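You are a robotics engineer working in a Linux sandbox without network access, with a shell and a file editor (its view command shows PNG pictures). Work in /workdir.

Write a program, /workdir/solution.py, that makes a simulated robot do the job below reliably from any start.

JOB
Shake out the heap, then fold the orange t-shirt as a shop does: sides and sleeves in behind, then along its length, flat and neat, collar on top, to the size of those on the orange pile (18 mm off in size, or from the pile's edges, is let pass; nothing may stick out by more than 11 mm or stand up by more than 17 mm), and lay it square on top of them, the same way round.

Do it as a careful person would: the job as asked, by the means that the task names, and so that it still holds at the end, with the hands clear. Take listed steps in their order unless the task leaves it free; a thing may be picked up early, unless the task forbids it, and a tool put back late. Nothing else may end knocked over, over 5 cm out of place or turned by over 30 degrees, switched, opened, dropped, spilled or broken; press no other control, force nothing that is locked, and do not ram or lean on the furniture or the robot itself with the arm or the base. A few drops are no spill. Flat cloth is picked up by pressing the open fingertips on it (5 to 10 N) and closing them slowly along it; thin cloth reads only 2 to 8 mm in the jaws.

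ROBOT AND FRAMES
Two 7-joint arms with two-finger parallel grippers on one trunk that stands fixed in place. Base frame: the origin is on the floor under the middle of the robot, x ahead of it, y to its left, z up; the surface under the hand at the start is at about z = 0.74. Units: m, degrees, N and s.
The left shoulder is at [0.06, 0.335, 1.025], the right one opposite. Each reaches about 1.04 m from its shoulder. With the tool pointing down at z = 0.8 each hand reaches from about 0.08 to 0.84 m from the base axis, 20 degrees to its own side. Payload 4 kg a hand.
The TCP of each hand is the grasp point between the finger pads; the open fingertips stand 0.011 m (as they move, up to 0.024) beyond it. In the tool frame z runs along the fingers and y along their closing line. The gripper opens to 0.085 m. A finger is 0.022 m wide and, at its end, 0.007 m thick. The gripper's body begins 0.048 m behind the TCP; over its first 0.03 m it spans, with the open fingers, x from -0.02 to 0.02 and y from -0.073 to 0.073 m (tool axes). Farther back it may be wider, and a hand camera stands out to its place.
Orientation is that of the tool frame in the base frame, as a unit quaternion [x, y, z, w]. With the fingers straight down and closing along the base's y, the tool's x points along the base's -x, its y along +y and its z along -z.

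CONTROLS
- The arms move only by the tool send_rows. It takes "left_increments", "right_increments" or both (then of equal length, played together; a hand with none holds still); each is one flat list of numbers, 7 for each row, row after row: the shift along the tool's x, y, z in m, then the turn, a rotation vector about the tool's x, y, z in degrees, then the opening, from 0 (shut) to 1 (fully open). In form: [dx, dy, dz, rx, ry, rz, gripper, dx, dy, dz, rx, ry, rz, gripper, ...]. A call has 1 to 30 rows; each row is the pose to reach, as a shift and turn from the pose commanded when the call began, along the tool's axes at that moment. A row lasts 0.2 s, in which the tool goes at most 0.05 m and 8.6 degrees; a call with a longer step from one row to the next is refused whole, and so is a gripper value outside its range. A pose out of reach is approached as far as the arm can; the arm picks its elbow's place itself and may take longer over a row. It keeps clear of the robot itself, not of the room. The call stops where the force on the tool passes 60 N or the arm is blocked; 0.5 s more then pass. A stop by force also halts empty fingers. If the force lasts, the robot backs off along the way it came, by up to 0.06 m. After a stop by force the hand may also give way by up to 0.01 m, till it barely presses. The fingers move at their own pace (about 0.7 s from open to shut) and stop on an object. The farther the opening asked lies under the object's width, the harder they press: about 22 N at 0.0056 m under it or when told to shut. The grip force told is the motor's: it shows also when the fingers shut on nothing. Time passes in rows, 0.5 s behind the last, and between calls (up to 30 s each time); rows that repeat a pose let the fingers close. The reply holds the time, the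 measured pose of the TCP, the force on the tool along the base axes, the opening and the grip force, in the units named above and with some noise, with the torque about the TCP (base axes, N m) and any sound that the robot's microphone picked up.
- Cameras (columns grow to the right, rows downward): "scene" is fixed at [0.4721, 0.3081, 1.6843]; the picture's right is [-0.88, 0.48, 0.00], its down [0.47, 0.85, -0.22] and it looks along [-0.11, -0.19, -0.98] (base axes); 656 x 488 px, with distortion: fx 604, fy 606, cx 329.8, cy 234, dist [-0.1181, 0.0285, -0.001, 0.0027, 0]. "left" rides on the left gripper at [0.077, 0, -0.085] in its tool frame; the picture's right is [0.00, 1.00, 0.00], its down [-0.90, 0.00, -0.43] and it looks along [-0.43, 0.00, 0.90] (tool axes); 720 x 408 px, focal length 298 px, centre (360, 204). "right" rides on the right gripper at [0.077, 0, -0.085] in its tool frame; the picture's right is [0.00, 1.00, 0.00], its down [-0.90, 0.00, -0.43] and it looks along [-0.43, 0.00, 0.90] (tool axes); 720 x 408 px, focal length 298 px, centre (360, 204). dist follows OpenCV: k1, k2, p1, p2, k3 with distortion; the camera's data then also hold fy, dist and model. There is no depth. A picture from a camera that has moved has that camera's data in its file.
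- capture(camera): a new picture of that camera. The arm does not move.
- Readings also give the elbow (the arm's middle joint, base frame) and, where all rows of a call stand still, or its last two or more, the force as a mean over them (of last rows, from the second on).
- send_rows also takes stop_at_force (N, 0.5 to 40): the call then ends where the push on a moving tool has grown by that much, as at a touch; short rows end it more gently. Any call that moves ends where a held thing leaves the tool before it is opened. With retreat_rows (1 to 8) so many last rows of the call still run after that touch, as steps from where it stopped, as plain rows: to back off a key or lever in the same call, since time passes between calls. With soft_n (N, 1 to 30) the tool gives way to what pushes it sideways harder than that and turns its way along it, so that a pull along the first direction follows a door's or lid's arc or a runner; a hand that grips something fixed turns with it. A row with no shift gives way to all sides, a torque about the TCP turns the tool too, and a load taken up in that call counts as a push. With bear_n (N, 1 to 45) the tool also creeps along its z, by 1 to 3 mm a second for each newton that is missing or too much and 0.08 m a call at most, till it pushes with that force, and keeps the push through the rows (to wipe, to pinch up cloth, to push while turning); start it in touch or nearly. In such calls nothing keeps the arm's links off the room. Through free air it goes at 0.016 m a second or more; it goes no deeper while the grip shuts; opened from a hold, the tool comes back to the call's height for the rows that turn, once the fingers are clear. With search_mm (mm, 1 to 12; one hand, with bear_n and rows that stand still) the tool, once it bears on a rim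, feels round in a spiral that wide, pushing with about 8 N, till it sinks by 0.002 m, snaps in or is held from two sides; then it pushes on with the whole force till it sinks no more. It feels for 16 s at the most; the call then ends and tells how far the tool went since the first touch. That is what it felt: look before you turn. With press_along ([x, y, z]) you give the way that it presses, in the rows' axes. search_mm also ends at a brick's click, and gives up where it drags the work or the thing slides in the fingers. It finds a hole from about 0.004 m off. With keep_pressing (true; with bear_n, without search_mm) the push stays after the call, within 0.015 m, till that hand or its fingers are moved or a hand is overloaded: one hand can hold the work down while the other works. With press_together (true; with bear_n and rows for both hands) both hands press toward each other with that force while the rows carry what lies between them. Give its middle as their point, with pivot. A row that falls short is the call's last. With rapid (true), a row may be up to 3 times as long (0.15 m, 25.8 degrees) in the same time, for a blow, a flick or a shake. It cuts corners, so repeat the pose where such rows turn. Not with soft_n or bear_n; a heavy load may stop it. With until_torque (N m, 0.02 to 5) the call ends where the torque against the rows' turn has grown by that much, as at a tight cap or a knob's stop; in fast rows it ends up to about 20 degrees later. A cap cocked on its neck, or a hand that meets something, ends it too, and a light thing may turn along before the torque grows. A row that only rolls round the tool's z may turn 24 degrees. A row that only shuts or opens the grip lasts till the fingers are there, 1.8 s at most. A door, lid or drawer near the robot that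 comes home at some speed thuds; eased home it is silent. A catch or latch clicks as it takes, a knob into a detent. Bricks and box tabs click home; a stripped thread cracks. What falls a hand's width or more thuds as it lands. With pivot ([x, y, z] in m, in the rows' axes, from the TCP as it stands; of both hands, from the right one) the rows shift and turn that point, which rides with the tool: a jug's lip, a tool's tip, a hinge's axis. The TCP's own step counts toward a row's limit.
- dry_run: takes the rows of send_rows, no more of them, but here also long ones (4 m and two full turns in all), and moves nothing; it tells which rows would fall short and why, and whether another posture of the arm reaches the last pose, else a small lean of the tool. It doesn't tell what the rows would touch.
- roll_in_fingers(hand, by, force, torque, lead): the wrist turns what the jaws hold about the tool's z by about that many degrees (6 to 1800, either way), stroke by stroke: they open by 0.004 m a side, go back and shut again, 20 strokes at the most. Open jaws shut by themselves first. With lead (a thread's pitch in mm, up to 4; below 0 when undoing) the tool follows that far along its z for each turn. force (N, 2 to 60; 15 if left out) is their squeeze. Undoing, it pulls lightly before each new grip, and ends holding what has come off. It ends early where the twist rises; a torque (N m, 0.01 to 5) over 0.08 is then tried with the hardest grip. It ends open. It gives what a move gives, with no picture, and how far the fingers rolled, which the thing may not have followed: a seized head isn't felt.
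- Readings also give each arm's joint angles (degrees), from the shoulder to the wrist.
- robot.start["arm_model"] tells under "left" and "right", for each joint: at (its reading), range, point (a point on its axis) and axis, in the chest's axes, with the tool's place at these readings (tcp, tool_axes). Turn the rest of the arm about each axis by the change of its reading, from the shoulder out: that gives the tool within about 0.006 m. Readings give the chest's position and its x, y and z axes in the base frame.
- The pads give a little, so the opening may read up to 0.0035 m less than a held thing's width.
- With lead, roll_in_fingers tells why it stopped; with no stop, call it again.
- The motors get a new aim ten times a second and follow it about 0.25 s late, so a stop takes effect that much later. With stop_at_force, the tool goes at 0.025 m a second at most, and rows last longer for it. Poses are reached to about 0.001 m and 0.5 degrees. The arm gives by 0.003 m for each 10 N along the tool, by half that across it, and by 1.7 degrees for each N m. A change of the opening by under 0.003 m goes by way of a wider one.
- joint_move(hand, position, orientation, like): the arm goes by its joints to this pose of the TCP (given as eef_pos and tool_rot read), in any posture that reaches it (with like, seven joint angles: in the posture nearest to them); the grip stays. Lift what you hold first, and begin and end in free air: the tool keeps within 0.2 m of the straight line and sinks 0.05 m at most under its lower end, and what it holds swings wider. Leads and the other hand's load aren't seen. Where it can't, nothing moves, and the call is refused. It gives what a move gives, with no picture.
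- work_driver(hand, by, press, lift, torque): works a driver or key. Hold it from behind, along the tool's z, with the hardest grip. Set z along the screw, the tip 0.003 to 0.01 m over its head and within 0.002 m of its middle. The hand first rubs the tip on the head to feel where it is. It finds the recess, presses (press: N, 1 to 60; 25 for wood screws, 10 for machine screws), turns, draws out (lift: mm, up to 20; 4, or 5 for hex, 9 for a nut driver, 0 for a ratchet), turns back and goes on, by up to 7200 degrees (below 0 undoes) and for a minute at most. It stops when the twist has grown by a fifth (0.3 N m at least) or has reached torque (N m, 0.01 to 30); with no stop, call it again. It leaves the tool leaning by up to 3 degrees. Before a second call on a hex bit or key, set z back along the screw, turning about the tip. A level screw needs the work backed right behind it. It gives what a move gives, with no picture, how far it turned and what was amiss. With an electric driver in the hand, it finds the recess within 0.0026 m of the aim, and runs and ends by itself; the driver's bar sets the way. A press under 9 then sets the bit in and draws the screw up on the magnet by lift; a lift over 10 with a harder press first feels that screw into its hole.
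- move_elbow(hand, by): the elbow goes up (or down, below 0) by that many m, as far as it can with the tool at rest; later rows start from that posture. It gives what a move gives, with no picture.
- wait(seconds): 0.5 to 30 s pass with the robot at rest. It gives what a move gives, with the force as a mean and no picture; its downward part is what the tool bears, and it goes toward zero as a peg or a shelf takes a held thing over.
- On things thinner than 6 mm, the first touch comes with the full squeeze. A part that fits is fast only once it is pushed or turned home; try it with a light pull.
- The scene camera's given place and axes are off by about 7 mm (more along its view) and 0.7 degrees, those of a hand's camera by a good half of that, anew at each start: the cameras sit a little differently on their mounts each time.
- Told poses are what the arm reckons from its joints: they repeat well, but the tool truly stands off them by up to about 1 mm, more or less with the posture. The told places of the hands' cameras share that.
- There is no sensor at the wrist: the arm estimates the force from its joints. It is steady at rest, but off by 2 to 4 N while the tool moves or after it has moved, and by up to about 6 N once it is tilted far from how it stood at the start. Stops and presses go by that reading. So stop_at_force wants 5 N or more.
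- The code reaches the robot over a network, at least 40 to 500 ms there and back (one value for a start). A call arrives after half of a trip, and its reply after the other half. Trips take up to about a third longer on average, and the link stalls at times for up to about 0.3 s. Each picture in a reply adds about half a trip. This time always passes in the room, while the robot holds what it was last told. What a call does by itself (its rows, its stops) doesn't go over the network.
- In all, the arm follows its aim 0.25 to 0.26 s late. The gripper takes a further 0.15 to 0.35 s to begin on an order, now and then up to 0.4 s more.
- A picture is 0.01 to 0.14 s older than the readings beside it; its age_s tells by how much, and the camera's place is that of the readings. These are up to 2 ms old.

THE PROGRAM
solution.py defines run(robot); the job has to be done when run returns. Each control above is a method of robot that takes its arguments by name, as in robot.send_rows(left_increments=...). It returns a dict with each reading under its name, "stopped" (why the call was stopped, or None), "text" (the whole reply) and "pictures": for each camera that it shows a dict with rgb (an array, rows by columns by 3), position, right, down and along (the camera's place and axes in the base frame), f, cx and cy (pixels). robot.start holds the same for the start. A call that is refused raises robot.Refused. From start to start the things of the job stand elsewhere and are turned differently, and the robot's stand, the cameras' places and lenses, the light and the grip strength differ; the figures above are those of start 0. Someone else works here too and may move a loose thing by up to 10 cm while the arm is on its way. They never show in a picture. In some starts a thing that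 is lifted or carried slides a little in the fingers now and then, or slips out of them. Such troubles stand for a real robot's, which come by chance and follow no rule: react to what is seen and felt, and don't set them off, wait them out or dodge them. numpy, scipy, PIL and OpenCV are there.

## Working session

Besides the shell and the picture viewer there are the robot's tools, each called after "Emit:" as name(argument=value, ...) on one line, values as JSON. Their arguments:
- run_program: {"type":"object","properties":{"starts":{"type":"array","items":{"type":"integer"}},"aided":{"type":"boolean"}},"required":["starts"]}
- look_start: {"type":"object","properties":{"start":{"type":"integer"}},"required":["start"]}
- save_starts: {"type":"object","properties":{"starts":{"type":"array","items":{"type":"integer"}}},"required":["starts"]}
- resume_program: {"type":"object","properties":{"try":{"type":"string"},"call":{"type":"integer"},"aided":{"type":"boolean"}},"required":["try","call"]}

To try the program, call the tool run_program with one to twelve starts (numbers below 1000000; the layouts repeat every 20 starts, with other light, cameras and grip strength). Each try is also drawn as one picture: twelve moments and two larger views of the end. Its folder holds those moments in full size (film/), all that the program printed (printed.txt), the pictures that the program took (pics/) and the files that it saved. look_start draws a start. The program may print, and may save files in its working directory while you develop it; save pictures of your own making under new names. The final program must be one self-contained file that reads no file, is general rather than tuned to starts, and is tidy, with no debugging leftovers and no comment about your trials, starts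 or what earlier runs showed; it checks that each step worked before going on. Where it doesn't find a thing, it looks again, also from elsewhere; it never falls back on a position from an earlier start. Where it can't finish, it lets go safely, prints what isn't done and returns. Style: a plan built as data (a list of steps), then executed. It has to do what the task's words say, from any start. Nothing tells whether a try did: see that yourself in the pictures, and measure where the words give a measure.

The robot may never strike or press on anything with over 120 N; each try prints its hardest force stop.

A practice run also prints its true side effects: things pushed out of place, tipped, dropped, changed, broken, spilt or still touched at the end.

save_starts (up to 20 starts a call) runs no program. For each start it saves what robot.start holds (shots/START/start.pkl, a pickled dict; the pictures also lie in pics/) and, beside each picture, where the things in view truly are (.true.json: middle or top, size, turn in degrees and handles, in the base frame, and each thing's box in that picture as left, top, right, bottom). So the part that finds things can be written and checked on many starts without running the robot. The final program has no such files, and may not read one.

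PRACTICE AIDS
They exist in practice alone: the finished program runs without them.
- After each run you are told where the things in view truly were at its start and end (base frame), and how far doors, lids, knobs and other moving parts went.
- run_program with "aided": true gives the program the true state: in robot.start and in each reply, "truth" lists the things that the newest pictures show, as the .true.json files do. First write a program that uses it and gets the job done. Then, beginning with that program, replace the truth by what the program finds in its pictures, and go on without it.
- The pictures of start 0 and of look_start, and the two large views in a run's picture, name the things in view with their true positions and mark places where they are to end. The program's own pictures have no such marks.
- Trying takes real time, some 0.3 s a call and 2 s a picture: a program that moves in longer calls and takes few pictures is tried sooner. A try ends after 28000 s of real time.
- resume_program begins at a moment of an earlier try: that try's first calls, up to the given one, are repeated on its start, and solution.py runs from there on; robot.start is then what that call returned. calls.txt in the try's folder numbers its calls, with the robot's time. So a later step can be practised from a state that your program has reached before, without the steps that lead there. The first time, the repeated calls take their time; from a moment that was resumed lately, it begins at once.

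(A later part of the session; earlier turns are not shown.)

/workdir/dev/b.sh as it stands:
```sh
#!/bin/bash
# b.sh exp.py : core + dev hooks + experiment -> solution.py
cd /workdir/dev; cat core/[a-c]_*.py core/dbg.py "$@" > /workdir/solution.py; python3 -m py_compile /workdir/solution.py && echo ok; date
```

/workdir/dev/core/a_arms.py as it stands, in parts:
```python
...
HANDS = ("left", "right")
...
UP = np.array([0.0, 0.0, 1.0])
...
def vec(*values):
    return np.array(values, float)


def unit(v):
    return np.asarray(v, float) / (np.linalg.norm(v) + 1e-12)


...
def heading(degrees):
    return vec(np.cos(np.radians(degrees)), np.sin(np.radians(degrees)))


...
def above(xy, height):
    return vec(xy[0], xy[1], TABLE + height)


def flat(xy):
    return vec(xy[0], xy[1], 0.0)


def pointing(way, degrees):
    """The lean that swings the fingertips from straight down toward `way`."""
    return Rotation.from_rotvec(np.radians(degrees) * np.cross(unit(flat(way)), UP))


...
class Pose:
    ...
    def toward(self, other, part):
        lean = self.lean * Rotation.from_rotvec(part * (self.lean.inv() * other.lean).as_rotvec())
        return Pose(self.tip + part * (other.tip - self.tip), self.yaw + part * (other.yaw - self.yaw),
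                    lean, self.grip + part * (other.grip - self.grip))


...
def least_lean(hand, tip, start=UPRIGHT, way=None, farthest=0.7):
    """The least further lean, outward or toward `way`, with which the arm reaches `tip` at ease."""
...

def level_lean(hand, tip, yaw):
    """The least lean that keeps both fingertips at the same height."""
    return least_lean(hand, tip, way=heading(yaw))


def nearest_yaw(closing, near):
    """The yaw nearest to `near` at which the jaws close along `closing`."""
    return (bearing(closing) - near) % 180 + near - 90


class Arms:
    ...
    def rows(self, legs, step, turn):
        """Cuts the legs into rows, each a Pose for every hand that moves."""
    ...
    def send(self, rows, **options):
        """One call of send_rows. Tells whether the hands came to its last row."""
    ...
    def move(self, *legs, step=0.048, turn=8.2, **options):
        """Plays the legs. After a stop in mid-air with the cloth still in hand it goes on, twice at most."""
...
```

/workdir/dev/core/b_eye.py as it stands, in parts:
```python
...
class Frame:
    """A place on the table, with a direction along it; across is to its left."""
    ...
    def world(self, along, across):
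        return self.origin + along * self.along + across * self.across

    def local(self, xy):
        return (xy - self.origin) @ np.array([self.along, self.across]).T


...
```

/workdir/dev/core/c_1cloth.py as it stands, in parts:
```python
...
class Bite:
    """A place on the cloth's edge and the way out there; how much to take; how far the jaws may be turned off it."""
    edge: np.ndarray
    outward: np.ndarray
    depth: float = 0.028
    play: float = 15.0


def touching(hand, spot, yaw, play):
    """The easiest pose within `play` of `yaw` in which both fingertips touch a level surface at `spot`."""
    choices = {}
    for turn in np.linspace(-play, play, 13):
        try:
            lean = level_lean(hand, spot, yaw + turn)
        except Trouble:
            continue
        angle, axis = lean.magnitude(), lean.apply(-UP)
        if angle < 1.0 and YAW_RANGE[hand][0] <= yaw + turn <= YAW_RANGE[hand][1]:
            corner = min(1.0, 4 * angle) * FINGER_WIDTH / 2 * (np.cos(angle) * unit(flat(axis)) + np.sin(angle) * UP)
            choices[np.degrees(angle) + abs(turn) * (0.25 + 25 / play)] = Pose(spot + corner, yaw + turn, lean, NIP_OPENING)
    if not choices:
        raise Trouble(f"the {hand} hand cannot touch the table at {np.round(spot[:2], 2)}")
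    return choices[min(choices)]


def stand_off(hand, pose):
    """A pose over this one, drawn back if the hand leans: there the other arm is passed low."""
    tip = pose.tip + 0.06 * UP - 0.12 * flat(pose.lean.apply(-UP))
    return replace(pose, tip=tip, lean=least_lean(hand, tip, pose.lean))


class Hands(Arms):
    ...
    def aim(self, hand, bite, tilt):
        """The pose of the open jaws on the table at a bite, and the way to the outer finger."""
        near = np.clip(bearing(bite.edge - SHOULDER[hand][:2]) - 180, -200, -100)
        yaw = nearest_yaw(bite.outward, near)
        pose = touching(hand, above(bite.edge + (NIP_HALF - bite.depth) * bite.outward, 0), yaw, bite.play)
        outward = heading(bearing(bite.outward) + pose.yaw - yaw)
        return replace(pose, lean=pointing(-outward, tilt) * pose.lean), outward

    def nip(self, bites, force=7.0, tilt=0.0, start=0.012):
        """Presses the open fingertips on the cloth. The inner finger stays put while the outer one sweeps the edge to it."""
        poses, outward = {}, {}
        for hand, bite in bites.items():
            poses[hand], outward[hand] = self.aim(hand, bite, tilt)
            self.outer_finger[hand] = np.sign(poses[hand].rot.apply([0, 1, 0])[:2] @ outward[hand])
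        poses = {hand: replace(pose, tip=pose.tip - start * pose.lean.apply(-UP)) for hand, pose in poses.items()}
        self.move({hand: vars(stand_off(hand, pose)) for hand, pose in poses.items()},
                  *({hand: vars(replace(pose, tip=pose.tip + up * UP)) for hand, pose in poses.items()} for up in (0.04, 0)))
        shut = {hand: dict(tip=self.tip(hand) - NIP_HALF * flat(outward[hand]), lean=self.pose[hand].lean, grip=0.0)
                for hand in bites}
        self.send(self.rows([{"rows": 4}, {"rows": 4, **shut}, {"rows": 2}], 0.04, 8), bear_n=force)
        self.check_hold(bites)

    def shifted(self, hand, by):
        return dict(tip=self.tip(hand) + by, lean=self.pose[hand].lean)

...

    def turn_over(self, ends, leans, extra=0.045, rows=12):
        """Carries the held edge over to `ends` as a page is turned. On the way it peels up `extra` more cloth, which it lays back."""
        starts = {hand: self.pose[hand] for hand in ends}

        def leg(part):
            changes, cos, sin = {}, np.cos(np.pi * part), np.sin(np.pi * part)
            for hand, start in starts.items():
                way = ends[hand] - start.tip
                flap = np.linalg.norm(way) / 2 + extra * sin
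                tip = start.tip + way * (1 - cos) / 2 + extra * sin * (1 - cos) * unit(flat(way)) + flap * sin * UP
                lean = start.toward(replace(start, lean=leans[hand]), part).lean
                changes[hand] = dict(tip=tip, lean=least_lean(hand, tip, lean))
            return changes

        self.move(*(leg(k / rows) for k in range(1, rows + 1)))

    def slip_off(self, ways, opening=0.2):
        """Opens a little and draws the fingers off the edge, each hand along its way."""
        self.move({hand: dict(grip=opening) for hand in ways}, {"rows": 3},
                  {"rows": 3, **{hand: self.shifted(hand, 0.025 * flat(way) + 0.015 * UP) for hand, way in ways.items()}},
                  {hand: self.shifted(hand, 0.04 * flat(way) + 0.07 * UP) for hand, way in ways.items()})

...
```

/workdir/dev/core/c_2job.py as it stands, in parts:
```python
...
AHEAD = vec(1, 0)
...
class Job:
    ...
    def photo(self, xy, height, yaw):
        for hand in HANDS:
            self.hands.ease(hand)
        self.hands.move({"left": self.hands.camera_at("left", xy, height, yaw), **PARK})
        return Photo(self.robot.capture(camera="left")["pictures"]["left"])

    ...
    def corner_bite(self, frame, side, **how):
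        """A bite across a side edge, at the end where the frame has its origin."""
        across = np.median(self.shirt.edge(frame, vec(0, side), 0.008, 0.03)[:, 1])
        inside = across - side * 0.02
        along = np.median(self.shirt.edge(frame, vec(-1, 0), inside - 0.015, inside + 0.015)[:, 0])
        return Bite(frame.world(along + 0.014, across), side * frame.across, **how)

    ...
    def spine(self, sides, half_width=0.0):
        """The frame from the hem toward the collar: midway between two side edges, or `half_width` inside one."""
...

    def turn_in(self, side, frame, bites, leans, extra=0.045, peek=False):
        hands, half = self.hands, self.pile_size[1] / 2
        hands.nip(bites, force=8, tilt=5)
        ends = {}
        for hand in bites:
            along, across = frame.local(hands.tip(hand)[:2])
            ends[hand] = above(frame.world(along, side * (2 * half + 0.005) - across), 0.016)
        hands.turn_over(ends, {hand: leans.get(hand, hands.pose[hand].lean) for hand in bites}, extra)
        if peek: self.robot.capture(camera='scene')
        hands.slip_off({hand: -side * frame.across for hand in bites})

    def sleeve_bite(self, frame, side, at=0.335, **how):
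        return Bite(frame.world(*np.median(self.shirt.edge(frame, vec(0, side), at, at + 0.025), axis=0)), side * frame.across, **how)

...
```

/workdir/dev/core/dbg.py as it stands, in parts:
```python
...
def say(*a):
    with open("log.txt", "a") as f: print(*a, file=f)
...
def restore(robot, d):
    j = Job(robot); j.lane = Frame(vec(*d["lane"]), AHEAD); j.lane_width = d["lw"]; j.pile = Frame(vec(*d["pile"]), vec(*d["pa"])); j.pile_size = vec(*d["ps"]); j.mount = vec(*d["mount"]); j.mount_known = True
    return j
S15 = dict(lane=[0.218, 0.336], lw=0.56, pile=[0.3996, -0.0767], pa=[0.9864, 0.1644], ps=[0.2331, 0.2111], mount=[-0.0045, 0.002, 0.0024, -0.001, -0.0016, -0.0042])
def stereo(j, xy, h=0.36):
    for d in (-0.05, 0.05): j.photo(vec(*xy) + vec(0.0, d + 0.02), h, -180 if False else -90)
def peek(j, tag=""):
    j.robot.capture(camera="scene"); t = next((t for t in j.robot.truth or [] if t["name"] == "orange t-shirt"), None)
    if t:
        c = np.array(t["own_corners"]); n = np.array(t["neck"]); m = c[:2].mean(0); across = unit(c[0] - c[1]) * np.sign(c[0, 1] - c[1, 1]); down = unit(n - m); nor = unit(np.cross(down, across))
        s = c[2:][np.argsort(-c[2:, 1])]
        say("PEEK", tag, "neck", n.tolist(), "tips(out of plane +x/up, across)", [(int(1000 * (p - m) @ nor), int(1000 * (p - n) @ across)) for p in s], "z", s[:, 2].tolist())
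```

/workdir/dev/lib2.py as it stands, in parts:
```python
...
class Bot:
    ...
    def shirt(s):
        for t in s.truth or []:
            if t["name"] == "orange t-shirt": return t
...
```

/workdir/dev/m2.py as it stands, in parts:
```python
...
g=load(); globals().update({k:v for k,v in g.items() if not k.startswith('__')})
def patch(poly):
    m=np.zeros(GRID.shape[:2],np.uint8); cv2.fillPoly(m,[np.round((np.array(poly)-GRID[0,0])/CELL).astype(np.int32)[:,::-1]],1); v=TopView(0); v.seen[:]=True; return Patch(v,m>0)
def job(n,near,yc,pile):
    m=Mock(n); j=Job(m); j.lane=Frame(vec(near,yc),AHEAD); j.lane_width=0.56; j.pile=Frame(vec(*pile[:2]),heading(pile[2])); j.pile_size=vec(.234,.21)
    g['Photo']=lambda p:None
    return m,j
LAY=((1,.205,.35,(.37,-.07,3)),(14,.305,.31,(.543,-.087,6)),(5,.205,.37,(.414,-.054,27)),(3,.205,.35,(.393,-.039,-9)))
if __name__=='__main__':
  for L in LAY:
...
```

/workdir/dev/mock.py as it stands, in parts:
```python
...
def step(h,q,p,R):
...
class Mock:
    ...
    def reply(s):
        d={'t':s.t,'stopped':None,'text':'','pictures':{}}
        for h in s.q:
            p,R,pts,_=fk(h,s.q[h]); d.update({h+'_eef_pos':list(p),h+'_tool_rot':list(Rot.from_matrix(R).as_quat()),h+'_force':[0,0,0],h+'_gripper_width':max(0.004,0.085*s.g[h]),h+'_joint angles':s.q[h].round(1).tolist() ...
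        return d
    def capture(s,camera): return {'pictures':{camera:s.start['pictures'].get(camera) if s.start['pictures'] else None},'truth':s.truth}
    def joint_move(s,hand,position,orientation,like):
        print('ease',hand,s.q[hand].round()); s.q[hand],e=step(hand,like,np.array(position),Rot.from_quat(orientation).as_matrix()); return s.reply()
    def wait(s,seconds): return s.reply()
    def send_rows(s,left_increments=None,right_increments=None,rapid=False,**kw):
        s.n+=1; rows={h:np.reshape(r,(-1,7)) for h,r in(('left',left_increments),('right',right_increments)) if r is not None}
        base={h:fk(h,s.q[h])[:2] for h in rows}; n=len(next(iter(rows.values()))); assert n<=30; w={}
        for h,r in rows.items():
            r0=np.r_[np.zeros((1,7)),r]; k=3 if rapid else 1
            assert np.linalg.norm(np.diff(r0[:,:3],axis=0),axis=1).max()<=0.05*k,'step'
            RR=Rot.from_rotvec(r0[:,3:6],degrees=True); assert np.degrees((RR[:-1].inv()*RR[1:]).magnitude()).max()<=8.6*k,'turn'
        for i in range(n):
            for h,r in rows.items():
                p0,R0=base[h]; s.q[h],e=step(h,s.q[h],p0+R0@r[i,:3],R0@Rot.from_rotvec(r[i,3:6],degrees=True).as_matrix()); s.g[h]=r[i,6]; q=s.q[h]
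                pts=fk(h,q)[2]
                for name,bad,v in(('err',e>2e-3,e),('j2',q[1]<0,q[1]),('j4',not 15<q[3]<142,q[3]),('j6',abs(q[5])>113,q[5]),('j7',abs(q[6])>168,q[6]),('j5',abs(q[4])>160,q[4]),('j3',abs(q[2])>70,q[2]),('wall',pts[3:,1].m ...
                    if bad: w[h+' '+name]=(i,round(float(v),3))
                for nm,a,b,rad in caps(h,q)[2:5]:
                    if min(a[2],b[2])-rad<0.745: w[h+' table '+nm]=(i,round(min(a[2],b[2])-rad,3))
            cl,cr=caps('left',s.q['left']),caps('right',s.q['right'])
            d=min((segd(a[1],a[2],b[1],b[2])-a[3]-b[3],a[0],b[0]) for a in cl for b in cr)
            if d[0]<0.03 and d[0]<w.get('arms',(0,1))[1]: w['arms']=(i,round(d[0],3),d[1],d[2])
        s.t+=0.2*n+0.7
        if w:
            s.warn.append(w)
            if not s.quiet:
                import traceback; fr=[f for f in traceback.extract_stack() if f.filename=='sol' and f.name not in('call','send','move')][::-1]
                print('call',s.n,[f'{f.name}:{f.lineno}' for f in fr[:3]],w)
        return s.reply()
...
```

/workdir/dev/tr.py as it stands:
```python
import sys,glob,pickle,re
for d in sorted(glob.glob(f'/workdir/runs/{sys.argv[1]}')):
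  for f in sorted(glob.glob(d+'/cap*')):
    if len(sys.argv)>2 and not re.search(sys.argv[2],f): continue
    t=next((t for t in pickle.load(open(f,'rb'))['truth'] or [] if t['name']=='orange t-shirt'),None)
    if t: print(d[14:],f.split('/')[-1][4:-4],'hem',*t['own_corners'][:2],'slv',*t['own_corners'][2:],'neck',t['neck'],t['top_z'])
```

View /workdir/tmp/a.jpg

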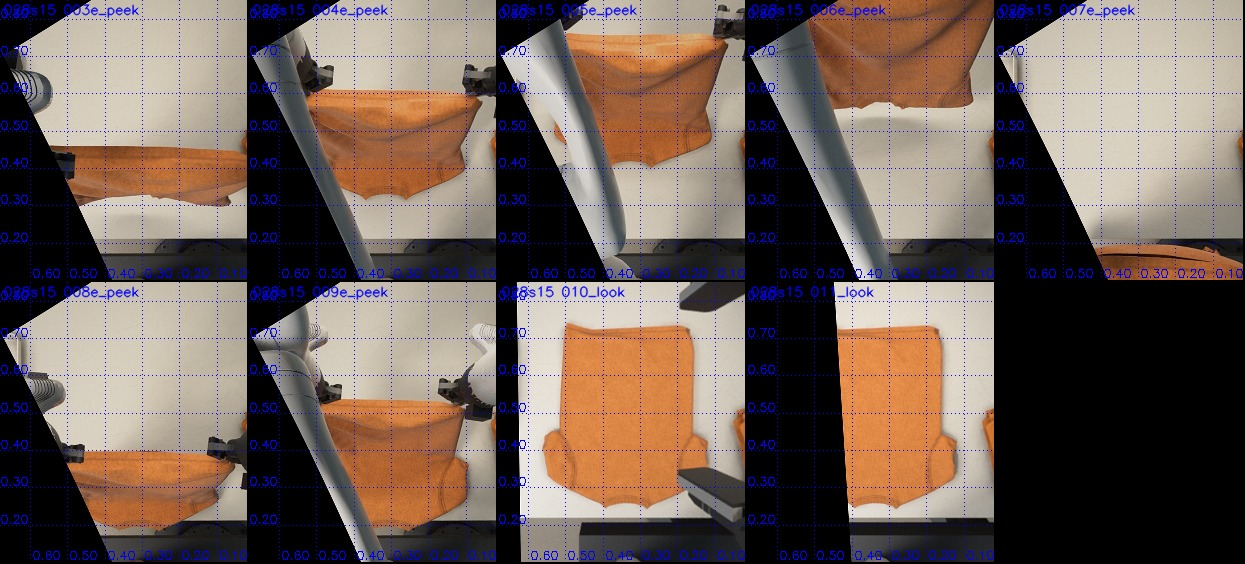

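```bash
cd /workdir/dev
python3 - <<'E'
p='core/c_1cloth.py'; s=open(p).read()
a=s.index('    def turn_over(self'); b=s.index('    def slip_off')
s=s[:a]+'''    def turn_over(self, ends, leans, rise=0.5, rows=12):
        """Carries the held edge over to `ends` as a page is turned. The hands turn so that the edge does not twist."""
        starts, goals = {hand: self.pose[hand] for hand in ends}, {}
        for hand, start in starts.items():
            skew = start.yaw - nearest_yaw(ends[hand] - start.tip, start.yaw)
            goals[hand] = replace(start, tip=ends[hand], yaw=start.yaw - 2 * skew, lean=leans[hand])

        def leg(part):
            changes = {}
            for hand, start in starts.items():
                pose, way = start.toward(goals[hand], part), ends[hand] - start.tip
                tip = start.tip + way * (1 - np.cos(np.pi * part)) / 2 + rise * np.linalg.norm(way) * np.sin(np.pi * part) * UP
                changes[hand] = dict(tip=tip, yaw=pose.yaw, lean=least_lean(hand, tip, pose.lean))
            return changes

        self.move(*(leg(k / rows) for k in range(1, rows + 1)))

    def slide(self, spots, by, height=0.012, force=4.0):
        """Presses the fingertips on the cloth and slides it over the table."""
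        tips = {hand: above(spot, height) for hand, spot in spots.items()}
        self.move(*({hand: dict(tip=tip + up * UP, grip=0.3) for hand, tip in tips.items()} for up in (0.07, 0)))
        self.send(self.rows([{"rows": 4}, {hand: self.shifted(hand, flat(by[hand])) for hand in spots}], 0.015, 8), bear_n=force)
        self.move({hand: self.shifted(hand, 0.08 * UP) for hand in spots})

'''+s[b:]
open(p,'w').write(s)
p='core/c_2job.py'; s=open(p).read()
a=s.index('    def turn_in(self'); b=s.index('    def sleeve_bite')
s=s[:a]+'''    def fold(self, crease, bites, leans, loop, height, rise=0.5):
        """Folds over the line across `crease` at its origin; the flap points along it at first. `loop` is what the bend takes up."""
        hands = self.hands
        hands.nip(bites, force=9, tilt=5)
        ends = {}
        for hand in bites:
            out, across = crease.local(hands.tip(hand)[:2])
            ends[hand] = above(crease.world(loop - out, across), height)
        hands.turn_over(ends, leans, rise)
        peek(self, "held")
        hands.slip_off({hand: -crease.along for hand in bites})

'''+s[b:]
open(p,'w').write(s)
E
cat > x3.py <<'E'
def folds(j):
    H = j.hands; half = j.pile_size[1] / 2
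    f = j.spine((1, -1)); out = f.across
    j.fold(Frame(f.world(0, half), out), {"left": j.corner_bite(f, 1, depth=0.02), "right": j.sleeve_bite(f, 1, depth=0.028)}, {"left": pointing(AHEAD + 1.2 * out, 35), "right": pointing(-out, 15)}, 0.012, 0.018)
    j.look(); f = j.spine((1,), half); say("after right", f)
    d = vec(0, 0.06 + half + 0.02 - f.origin[1])
    H.slide({"left": f.world(0.05, 0.075), "right": f.world(0.27, 0.075)}, {h: d for h in HANDS})
    j.look(); f = j.spine((1,), half); out = -f.across; say("slid", f)
    j.fold(Frame(f.world(0, -half), out), {"left": j.corner_bite(f, -1, depth=0.02), "right": j.sleeve_bite(f, -1, depth=0.028, play=45)}, {"left": pointing(AHEAD + 1.2 * out, 35), "right": pointing(out, 40)}, 0.012, 0.018)
    j.look(); stereo(j, f.world(0.25, 0), 0.5)
def length(j):
    f = j.spine((1, -1)); out = -f.along; neck = f.local(j.shirt.points)[:, 0].max(); say("strip", f, neck)
    j.fold(Frame(f.world(neck - 0.236, 0), out), {h: Bite(f.world(0, s * 0.08), out, 0.028, 30) for h, s in zip(HANDS, (-1, 1))}, {h: pointing(out, 35) for h in HANDS}, 0.014, 0.025, 0.33)
    j.look(0.17); stereo(j, f.world(0.37, 0), 0.4)
def main(robot):
    j = restore(robot, S15); j.look(); folds(j); length(j)
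E
cat > m3.py <<'E'
exec(open('/workdir/dev/m2.py').read().split("if __name__")[0])
g['say']=lambda *a:None
def shirt_poly(f,l=1,r=1):
    P=[(0,.172),(.29,.181),(.289,.2),(.38,.215),(.42,.184),(.468,.1),(.495,.054)]; F=[(0,.105),(.465,.105),(.495,.054)]
    return patch([f.world(a,c) for a,c in (P if l else F)]+[f.world(a,-c) for a,c in (P if r else F)[::-1]])
if __name__=='__main__':
  for L in LAY:
    print('--',L); m,j=job(*L); W=j.lane.world; j.mount_known=True
    f=Frame(W(max(.51,.73-L[1]),-.025),heading(182)); f2=Frame(vec(f.origin[0],0.19),f.along); st=iter([(f,1,1),(f,0,1),(f2,0,1),(f2,0,0),(f2,0,0),(f2,0,0)])
    def look(a=0): j.photo(W(.3,.06),.56,-90); j.shirt=shirt_poly(*next(st)); return j.shirt
    j.look=look; look(); folds(j); length(j)
E
sed -i 's/for d in (-0.05, 0.05): j.photo(vec(\*xy) + vec(0.0, d + 0.02), h, -180 if False else -90)/for d in (-0.05, 0.05): j.photo(vec(*xy) + vec(d, 0.03), h, -90)/' core/dbg.py; sh b.sh x3.py; python3 m3.py
```

```text
ok
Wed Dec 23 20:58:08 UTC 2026
-- (1, 0.205, 0.35, (0.37, -0.07, 3))
call 7 ['slide:499', 'folds:780'] {'arms': (11, np.float64(0.02), 'fore', 'wrist')}
call 9 ['slide:501', 'folds:780'] {'arms': (1, np.float64(0.023), 'fore', 'fore')}
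call 11 ['nip:456', 'fold:712', 'folds:782'] {'arms': (14, np.float64(-0.071), 'upper', 'wrist')}
call 12 ['nip:460', 'fold:712', 'folds:782'] {'arms': (3, np.float64(-0.038), 'upper', 'fore')}
call 13 ['turn_over:494', 'fold:717', 'folds:782'] {'arms': (0, np.float64(-0.03), 'upper', 'fore')}
call 18 ['nip:456', 'fold:712', 'length:786'] {'arms': (24, np.float64(0.021), 'cam', 'cam')}
call 19 ['nip:460', 'fold:712', 'length:786'] {'arms': (7, np.float64(0.018), 'cam', 'cam')}
call 20 ['turn_over:494', 'fold:717', 'length:786'] {'arms': (12, np.float64(-0.026), 'cam', 'cam')}
call 21 ['slip_off:505', 'fold:719', 'length:786'] {'arms': (8, np.float64(0.007), 'cam', 'wrist')}
call 22 ['photo:558', 'length:787'] {'arms': (0, np.float64(0.028), 'cam', 'wrist')}
-- (14, 0.305, 0.31, (0.543, -0.087, 6))
call 7 ['slide:499', 'folds:780'] {'arms': (10, np.float64(0.002), 'fore', 'fore')}
call 8 ['slide:500', 'folds:780'] {'arms': (3, np.float64(0.005), 'fore', 'fore')}
call 9 ['slide:501', 'folds:780'] {'arms': (1, np.float64(0.009), 'fore', 'wrist'), 'left j4': (1, 13.075)}
call 11 ['nip:456', 'fold:712', 'folds:782'] {'arms': (14, np.float64(-0.065), 'upper', 'wrist')}
call 12 ['nip:460', 'fold:712', 'folds:782'] {'arms': (0, np.float64(-0.027), 'upper', 'fore')}
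call 13 ['turn_over:494', 'fold:717', 'folds:782'] {'arms': (0, np.float64(-0.022), 'upper', 'fore')}
call 18 ['nip:456', 'fold:712', 'length:786'] {'left j4': (22, 11.694)}
call 20 ['turn_over:494', 'fold:717', 'length:786'] {'arms': (13, np.float64(-0.021), 'cam', 'cam')}
call 21 ['slip_off:505', 'fold:719', 'length:786'] {'arms': (0, np.float64(-0.018), 'cam', 'wrist')}
call 22 ['photo:558', 'length:787'] {'arms': (0, np.float64(0.002), 'cam', 'wrist')}
-- (5, 0.205, 0.37, (0.414, -0.054, 27))
ease left [-114.  -14.  -71.  105.  -14.   80. -134.]
call 11 ['nip:456', 'fold:712', 'folds:782'] {'arms': (14, np.float64(-0.069), 'upper', 'wrist')}
call 12 ['nip:460', 'fold:712', 'folds:782'] {'arms': (0, np.float64(-0.039), 'upper', 'fore')}
call 13 ['turn_over:494', 'fold:717', 'folds:782'] {'arms': (0, np.float64(-0.028), 'upper', 'fore')}
call 18 ['nip:456', 'fold:712', 'length:786'] {'arms': (24, np.float64(0.021), 'cam', 'cam')}
call 19 ['nip:460', 'fold:712', 'length:786'] {'arms': (7, np.float64(0.018), 'cam', 'cam')}
call 20 ['turn_over:494', 'fold:717', 'length:786'] {'arms': (12, np.float64(-0.026), 'cam', 'cam')}
call 21 ['slip_off:505', 'fold:719', 'length:786'] {'arms': (8, np.float64(0.007), 'cam', 'wrist')}
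call 22 ['photo:558', 'length:787'] {'arms': (0, np.float64(0.028), 'cam', 'wrist')}
-- (3, 0.205, 0.35, (0.393, -0.039, -9))
call 7 ['slide:499', 'folds:780'] {'arms': (11, np.float64(0.015), 'fore', 'fore')}
call 9 ['slide:501', 'folds:780'] {'arms': (1, np.float64(0.017), 'fore', 'fore')}
call 11 ['nip:456', 'fold:712', 'folds:782'] {'arms': (14, np.float64(-0.075), 'upper', 'fore')}
call 12 ['nip:460', 'fold:712', 'folds:782'] {'arms': (3, np.float64(-0.038), 'upper', 'fore')}
call 13 ['turn_over:494', 'fold:717', 'folds:782'] {'arms': (0, np.float64(-0.032), 'upper', 'fore')}
call 18 ['nip:456', 'fold:712', 'length:786'] {'arms': (24, np.float64(0.021), 'cam', 'cam')}
call 19 ['nip:460', 'fold:712', 'length:786'] {'arms': (7, np.float64(0.018), 'cam', 'cam')}
call 20 ['turn_over:494', 'fold:717', 'length:786'] {'arms': (12, np.float64(-0.026), 'cam', 'cam')}
call 21 ['slip_off:505', 'fold:719', 'length:786'] {'arms': (8, np.float64(0.007), 'cam', 'wrist')}
call 22 ['photo:558', 'length:787'] {'arms': (0, np.float64(0.028), 'cam', 'wrist')}
```

```bash
cd /workdir/dev; python3 - <<'E'
p='core/a_arms.py'; s=open(p).read()
a=s.index('def level_lean'); b=s.index('def nearest_yaw')
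s=s[:a]+'''def level_lean(hand, tip, yaw, wish):
    """The lean that keeps both fingertips at the same height, as near as may be to `wish` (a way times degrees)."""
    return least_lean(hand, tip, pointing(heading(yaw), heading(yaw) @ wish), way=heading(yaw))


'''+s[b:]
open(p,'w').write(s)
p='core/c_1cloth.py'; s=open(p).read()
s=s.replace("    play: float = 15.0\n","    play: float = 15.0\n    lean: tuple = (0.0, 0.0)\n")
s=s.replace("def touching(hand, spot, yaw, play):","def touching(hand, spot, yaw, play, wish=(0.0, 0.0)):").replace("level_lean(hand, spot, yaw + turn)","level_lean(hand, spot, yaw + turn, wish)").replace("yaw, bite.play)","yaw, bite.play, bite.lean)")
s=s.replace("choices[np.degrees(angle) + abs(turn) * (0.25 + 25 / play)]","choices[np.linalg.norm(np.degrees(angle) * unit(axis[:2]) - wish) + abs(turn) * (0.25 + 25 / play)]")
open(p,'w').write(s)
E
cat > x3.py <<'E'
def folds(j):
    H = j.hands; half = j.pile_size[1] / 2
    f = j.spine((1, -1)); out = f.across
    j.fold(Frame(f.world(0, half), out), {"left": j.corner_bite(f, 1, depth=0.02), "right": j.sleeve_bite(f, 1, depth=0.028)}, {"left": pointing(AHEAD + 1.2 * out, 35), "right": pointing(-out, 15)}, 0.012, 0.018)
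    j.look(); f = j.spine((1,), half); say("after right", f)
    d = vec(0, 0.06 + half + 0.02 - f.origin[1])
    H.slide({"left": f.world(0.06, 0.075), "right": f.world(0.42, 0.075)}, {h: d for h in HANDS})
    j.look(); f = j.spine((1,), half); out = -f.across; say("slid", f)
    j.fold(Frame(f.world(0, -half), out), {"left": j.corner_bite(f, -1, depth=0.02, lean=(LL, 0)), "right": j.sleeve_bite(f, -1, depth=0.028, play=60, lean=RL * heading(RH))}, {"left": pointing(AHEAD + 0.7 * out, 40), "right": pointing(out, 45)}, 0.012, 0.018)
    j.look(); stereo(j, f.world(0.25, 0), 0.5)
def length(j):
    f = j.spine((1, -1)); out = -f.along; neck = f.local(j.shirt.points)[:, 0].max(); say("strip", f, neck)
    j.fold(Frame(f.world(neck - 0.236, 0), out), {h: Bite(f.world(0, s * 0.08), out, 0.028, 30, (0, 25 * s)) for h, s in zip(HANDS, (-1, 1))}, {h: pointing(out - s * f.across, 38) for h, s in zip(HANDS, (-1, 1))}, 0.014, 0.025, 0.33)
    j.look(0.17); stereo(j, f.world(0.37, 0), 0.4)
LL, RL, RH = 40, 45, 50
def main(robot):
    j = restore(robot, S15); j.look(); folds(j); length(j)
E
sed -i "s/(i,round(d\[0\],3),d\[1\],d\[2\])/(i,round(float(d[0]),3),d[1],d[2])/; s/(i,round(min(a\[2\],b\[2\])-rad,3))/(i,round(float(min(a[2],b[2])-rad),3))/" mock.py; sh b.sh x3.py; python3 m3.py
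```

```text
ok
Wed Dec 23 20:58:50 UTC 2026
-- (1, 0.205, 0.35, (0.37, -0.07, 3))
call 7 ['slide:500', 'folds:781'] {'arms': (11, 0.005, 'upper', 'fore')}
call 8 ['slide:501', 'folds:781'] {'arms': (0, 0.027, 'upper', 'fore')}
ease right [  9.  53. -46. 108. -38.   4. -35.]
call 22 ['photo:559', 'length:788'] {'right j7': (23, 206.797), 'right j5': (23, -163.439), 'right wall': (23, -0.403)}
ease right [ -26.   22.  -46.   93. -163.  -72.  207.]
-- (14, 0.305, 0.31, (0.543, -0.087, 6))
call 7 ['slide:500', 'folds:781'] {'arms': (10, -0.004, 'upper', 'fore')}
call 8 ['slide:501', 'folds:781'] {'arms': (3, 0.011, 'upper', 'fore')}
call 9 ['slide:502', 'folds:781'] {'left j4': (1, 9.501)}
-- (5, 0.205, 0.37, (0.414, -0.054, 27))
ease left [-114.  -14.  -71.  105.  -14.   80. -134.]
call 7 ['slide:500', 'folds:781'] {'arms': (12, -0.001, 'upper', 'fore')}
call 8 ['slide:501', 'folds:781'] {'arms': (0, 0.022, 'upper', 'fore')}
ease right [  8.  53. -47. 108. -32.   4. -40.]
call 22 ['photo:559', 'length:788'] {'right j7': (23, 206.797), 'right j5': (23, -163.439), 'right wall': (23, -0.403)}
ease right [ -26.   22.  -46.   93. -163.  -72.  207.]
-- (3, 0.205, 0.35, (0.393, -0.039, -9))
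call 7 ['slide:500', 'folds:781'] {'arms': (11, -0.002, 'upper', 'fore')}
call 8 ['slide:501', 'folds:781'] {'arms': (0, 0.022, 'upper', 'fore')}
ease right [  9.  53. -46. 108. -34.   4. -39.]
call 16 ['photo:559', 'stereo:768', 'folds:784'] {'left j3': (4, 70.819)}
ease left [ 74.  28.  71.  71. -12. 101. -97.]
call 20 ['turn_over:495', 'fold:718', 'length:787'] {'left j3': (13, -71.733)}
call 22 ['photo:559', 'length:788'] {'right j7': (23, 206.797), 'right j5': (23, -163.439), 'right wall': (23, -0.403)}
ease right [ -26.   22.  -46.   93. -163.  -72.  207.]
```

```bash
cd /workdir/dev; python3 - <<'E'
p='core/c_1cloth.py'; s=open(p).read()
a=s.index('    def slide(self'); b=s.index('    def slip_off')
s=s[:a]+'''    def slide(self, poses, by, force=4.0):
        """Presses the fingertips on the cloth and slides it over the table."""
        self.come_down({hand: replace(pose, grip=0.3) for hand, pose in poses.items()}, 0.012)
        self.send(self.rows([{"rows": 4}, {hand: self.shifted(hand, flat(by[hand])) for hand in poses}], 0.015, 8), bear_n=force)
        self.move({hand: self.shifted(hand, 0.06 * UP) for hand in poses})

'''+s[b:]
a=s.index("        poses = {hand: replace(pose, tip=pose.tip - start"); b=s.index("        shut = {hand")
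s=s[:a]+"        self.come_down(poses, start)\n"+s[b:]
s=s.replace('''    def nip(self, bites''','''    def come_down(self, poses, short):
        """Comes from above to `short` before the poses, along the fingers."""
        poses = {hand: replace(pose, tip=pose.tip - short * pose.lean.apply(-UP)) for hand, pose in poses.items()}
        self.move({hand: vars(stand_off(hand, pose)) for hand, pose in poses.items()},
                  *({hand: vars(replace(pose, tip=pose.tip + up * UP)) for hand, pose in poses.items()} for up in (0.04, 0)))

    def nip(self, bites''')
open(p,'w').write(s)
p='x3.py'; s=open(p).read()
s=s.replace('H.slide({"left": f.world(0.06, 0.075), "right": f.world(0.42, 0.075)}','H.slide({"left": touching("left", above(f.world(0.07, 0.08), 0.004), -180, 10, (35, 0)), "right": touching("right", above(f.world(0.26, 0.08), 0.004), -90, 10, (0, 30))}')
open(p,'w').write(s)
p='mock.py'; s=open(p).read()
s=s.replace("print('ease',hand,s.q[hand].round()); s.q[hand],e=step(hand,like,np.array(position),Rot.from_quat(orientation).as_matrix()); return s.reply()","s.q[hand]=like\n        for _ in range(5): s.q[hand],e=step(hand,s.q[hand],np.array(position),Rot.from_quat(orientation).as_matrix())\n        return s.reply()")
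open(p,'w').write(s)
E
sh b.sh x3.py; python3 m3.py
```

```text
ok
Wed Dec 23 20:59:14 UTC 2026
-- (1, 0.205, 0.35, (0.37, -0.07, 3))
call 7 ['come_down:453', 'slide:503', 'folds:784'] {'arms': (14, -0.016, 'wrist', 'cam')}
call 8 ['slide:504', 'folds:784'] {'arms': (0, -0.006, 'wrist', 'cam')}
call 9 ['slide:505', 'folds:784'] {'arms': (0, -0.006, 'wrist', 'cam')}
call 10 ['photo:562', 'folds:785'] {'arms': (0, 0.016, 'wrist', 'cam')}
call 16 ['photo:562', 'stereo:771', 'folds:787'] {'left j3': (4, 72.859)}
call 20 ['turn_over:499', 'fold:721', 'length:790'] {'left j3': (13, -71.733)}
call 22 ['photo:562', 'length:791'] {'right j7': (23, 206.797), 'right j5': (23, -163.439), 'right wall': (23, -0.403)}
-- (14, 0.305, 0.31, (0.543, -0.087, 6))
call 7 ['come_down:453', 'slide:503', 'folds:784'] {'arms': (13, -0.016, 'wrist', 'cam')}
call 8 ['slide:504', 'folds:784'] {'arms': (0, -0.006, 'wrist', 'cam')}
call 9 ['slide:505', 'folds:784'] {'arms': (0, -0.006, 'wrist', 'cam')}
call 10 ['photo:562', 'folds:785'] {'arms': (0, 0.02, 'wrist', 'cam')}
-- (5, 0.205, 0.37, (0.414, -0.054, 27))
call 7 ['come_down:453', 'slide:503', 'folds:784'] {'arms': (14, -0.016, 'wrist', 'cam')}
call 8 ['slide:504', 'folds:784'] {'arms': (0, -0.006, 'wrist', 'cam')}
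call 9 ['slide:505', 'folds:784'] {'arms': (0, -0.006, 'wrist', 'cam')}
call 10 ['photo:562', 'folds:785'] {'arms': (0, 0.017, 'wrist', 'cam')}
call 15 ['photo:562', 'folds:787'] {'left j3': (12, 71.611)}
call 20 ['turn_over:499', 'fold:721', 'length:790'] {'left j3': (14, -71.242)}
call 22 ['photo:562', 'length:791'] {'right j7': (10, 206.961), 'right j5': (10, -163.61), 'right wall': (10, -0.403)}
-- (3, 0.205, 0.35, (0.393, -0.039, -9))
call 7 ['come_down:453', 'slide:503', 'folds:784'] {'arms': (14, -0.016, 'wrist', 'cam')}
call 8 ['slide:504', 'folds:784'] {'arms': (0, -0.006, 'wrist', 'cam')}
call 9 ['slide:505', 'folds:784'] {'arms': (0, -0.006, 'wrist', 'cam')}
call 10 ['photo:562', 'folds:785'] {'arms': (0, 0.016, 'wrist', 'cam')}
call 15 ['photo:562', 'folds:787'] {'left j3': (12, 76.156)}
call 20 ['turn_over:499', 'fold:721', 'length:790'] {'left j3': (14, -71.242)}
call 22 ['photo:562', 'length:791'] {'right j7': (10, 206.961), 'right j5': (10, -163.61), 'right wall': (10, -0.403)}
```

```bash
cd /workdir/dev; ls; cat b.sh; wc -l core/*
```

```text
b.sh
both.sh
core
e1.py
e10.py
e11.py
e12.py
e13.py
e2.py
e3.py
e4.py
e5.py
e6.py
e7.py
e8.py
e9.py
hm.py
kin.py
lib0.py
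lib1.py
lib2.py
m1.py
m2.py
m3.py
mix.py
mk.sh
mock.py
mont.py
pv.py
raw.py
seq.py
show.py
t6.py
t7.py
tr.py
vis.py
x1.py
x2.py
x3.py
x4.py
x5.py
x6.py
#!/bin/bash
# b.sh exp.py : core + dev hooks + experiment -> solution.py
cd /workdir/dev; cat core/[a-c]_*.py core/dbg.py "$@" > /workdir/solution.py; python3 -m py_compile /workdir/solution.py && echo ok; date
  219 core/a_arms.py
  166 core/b_eye.py
  152 core/c_1cloth.py
  198 core/c_2job.py
   42 core/dbg.py
  777 total
```

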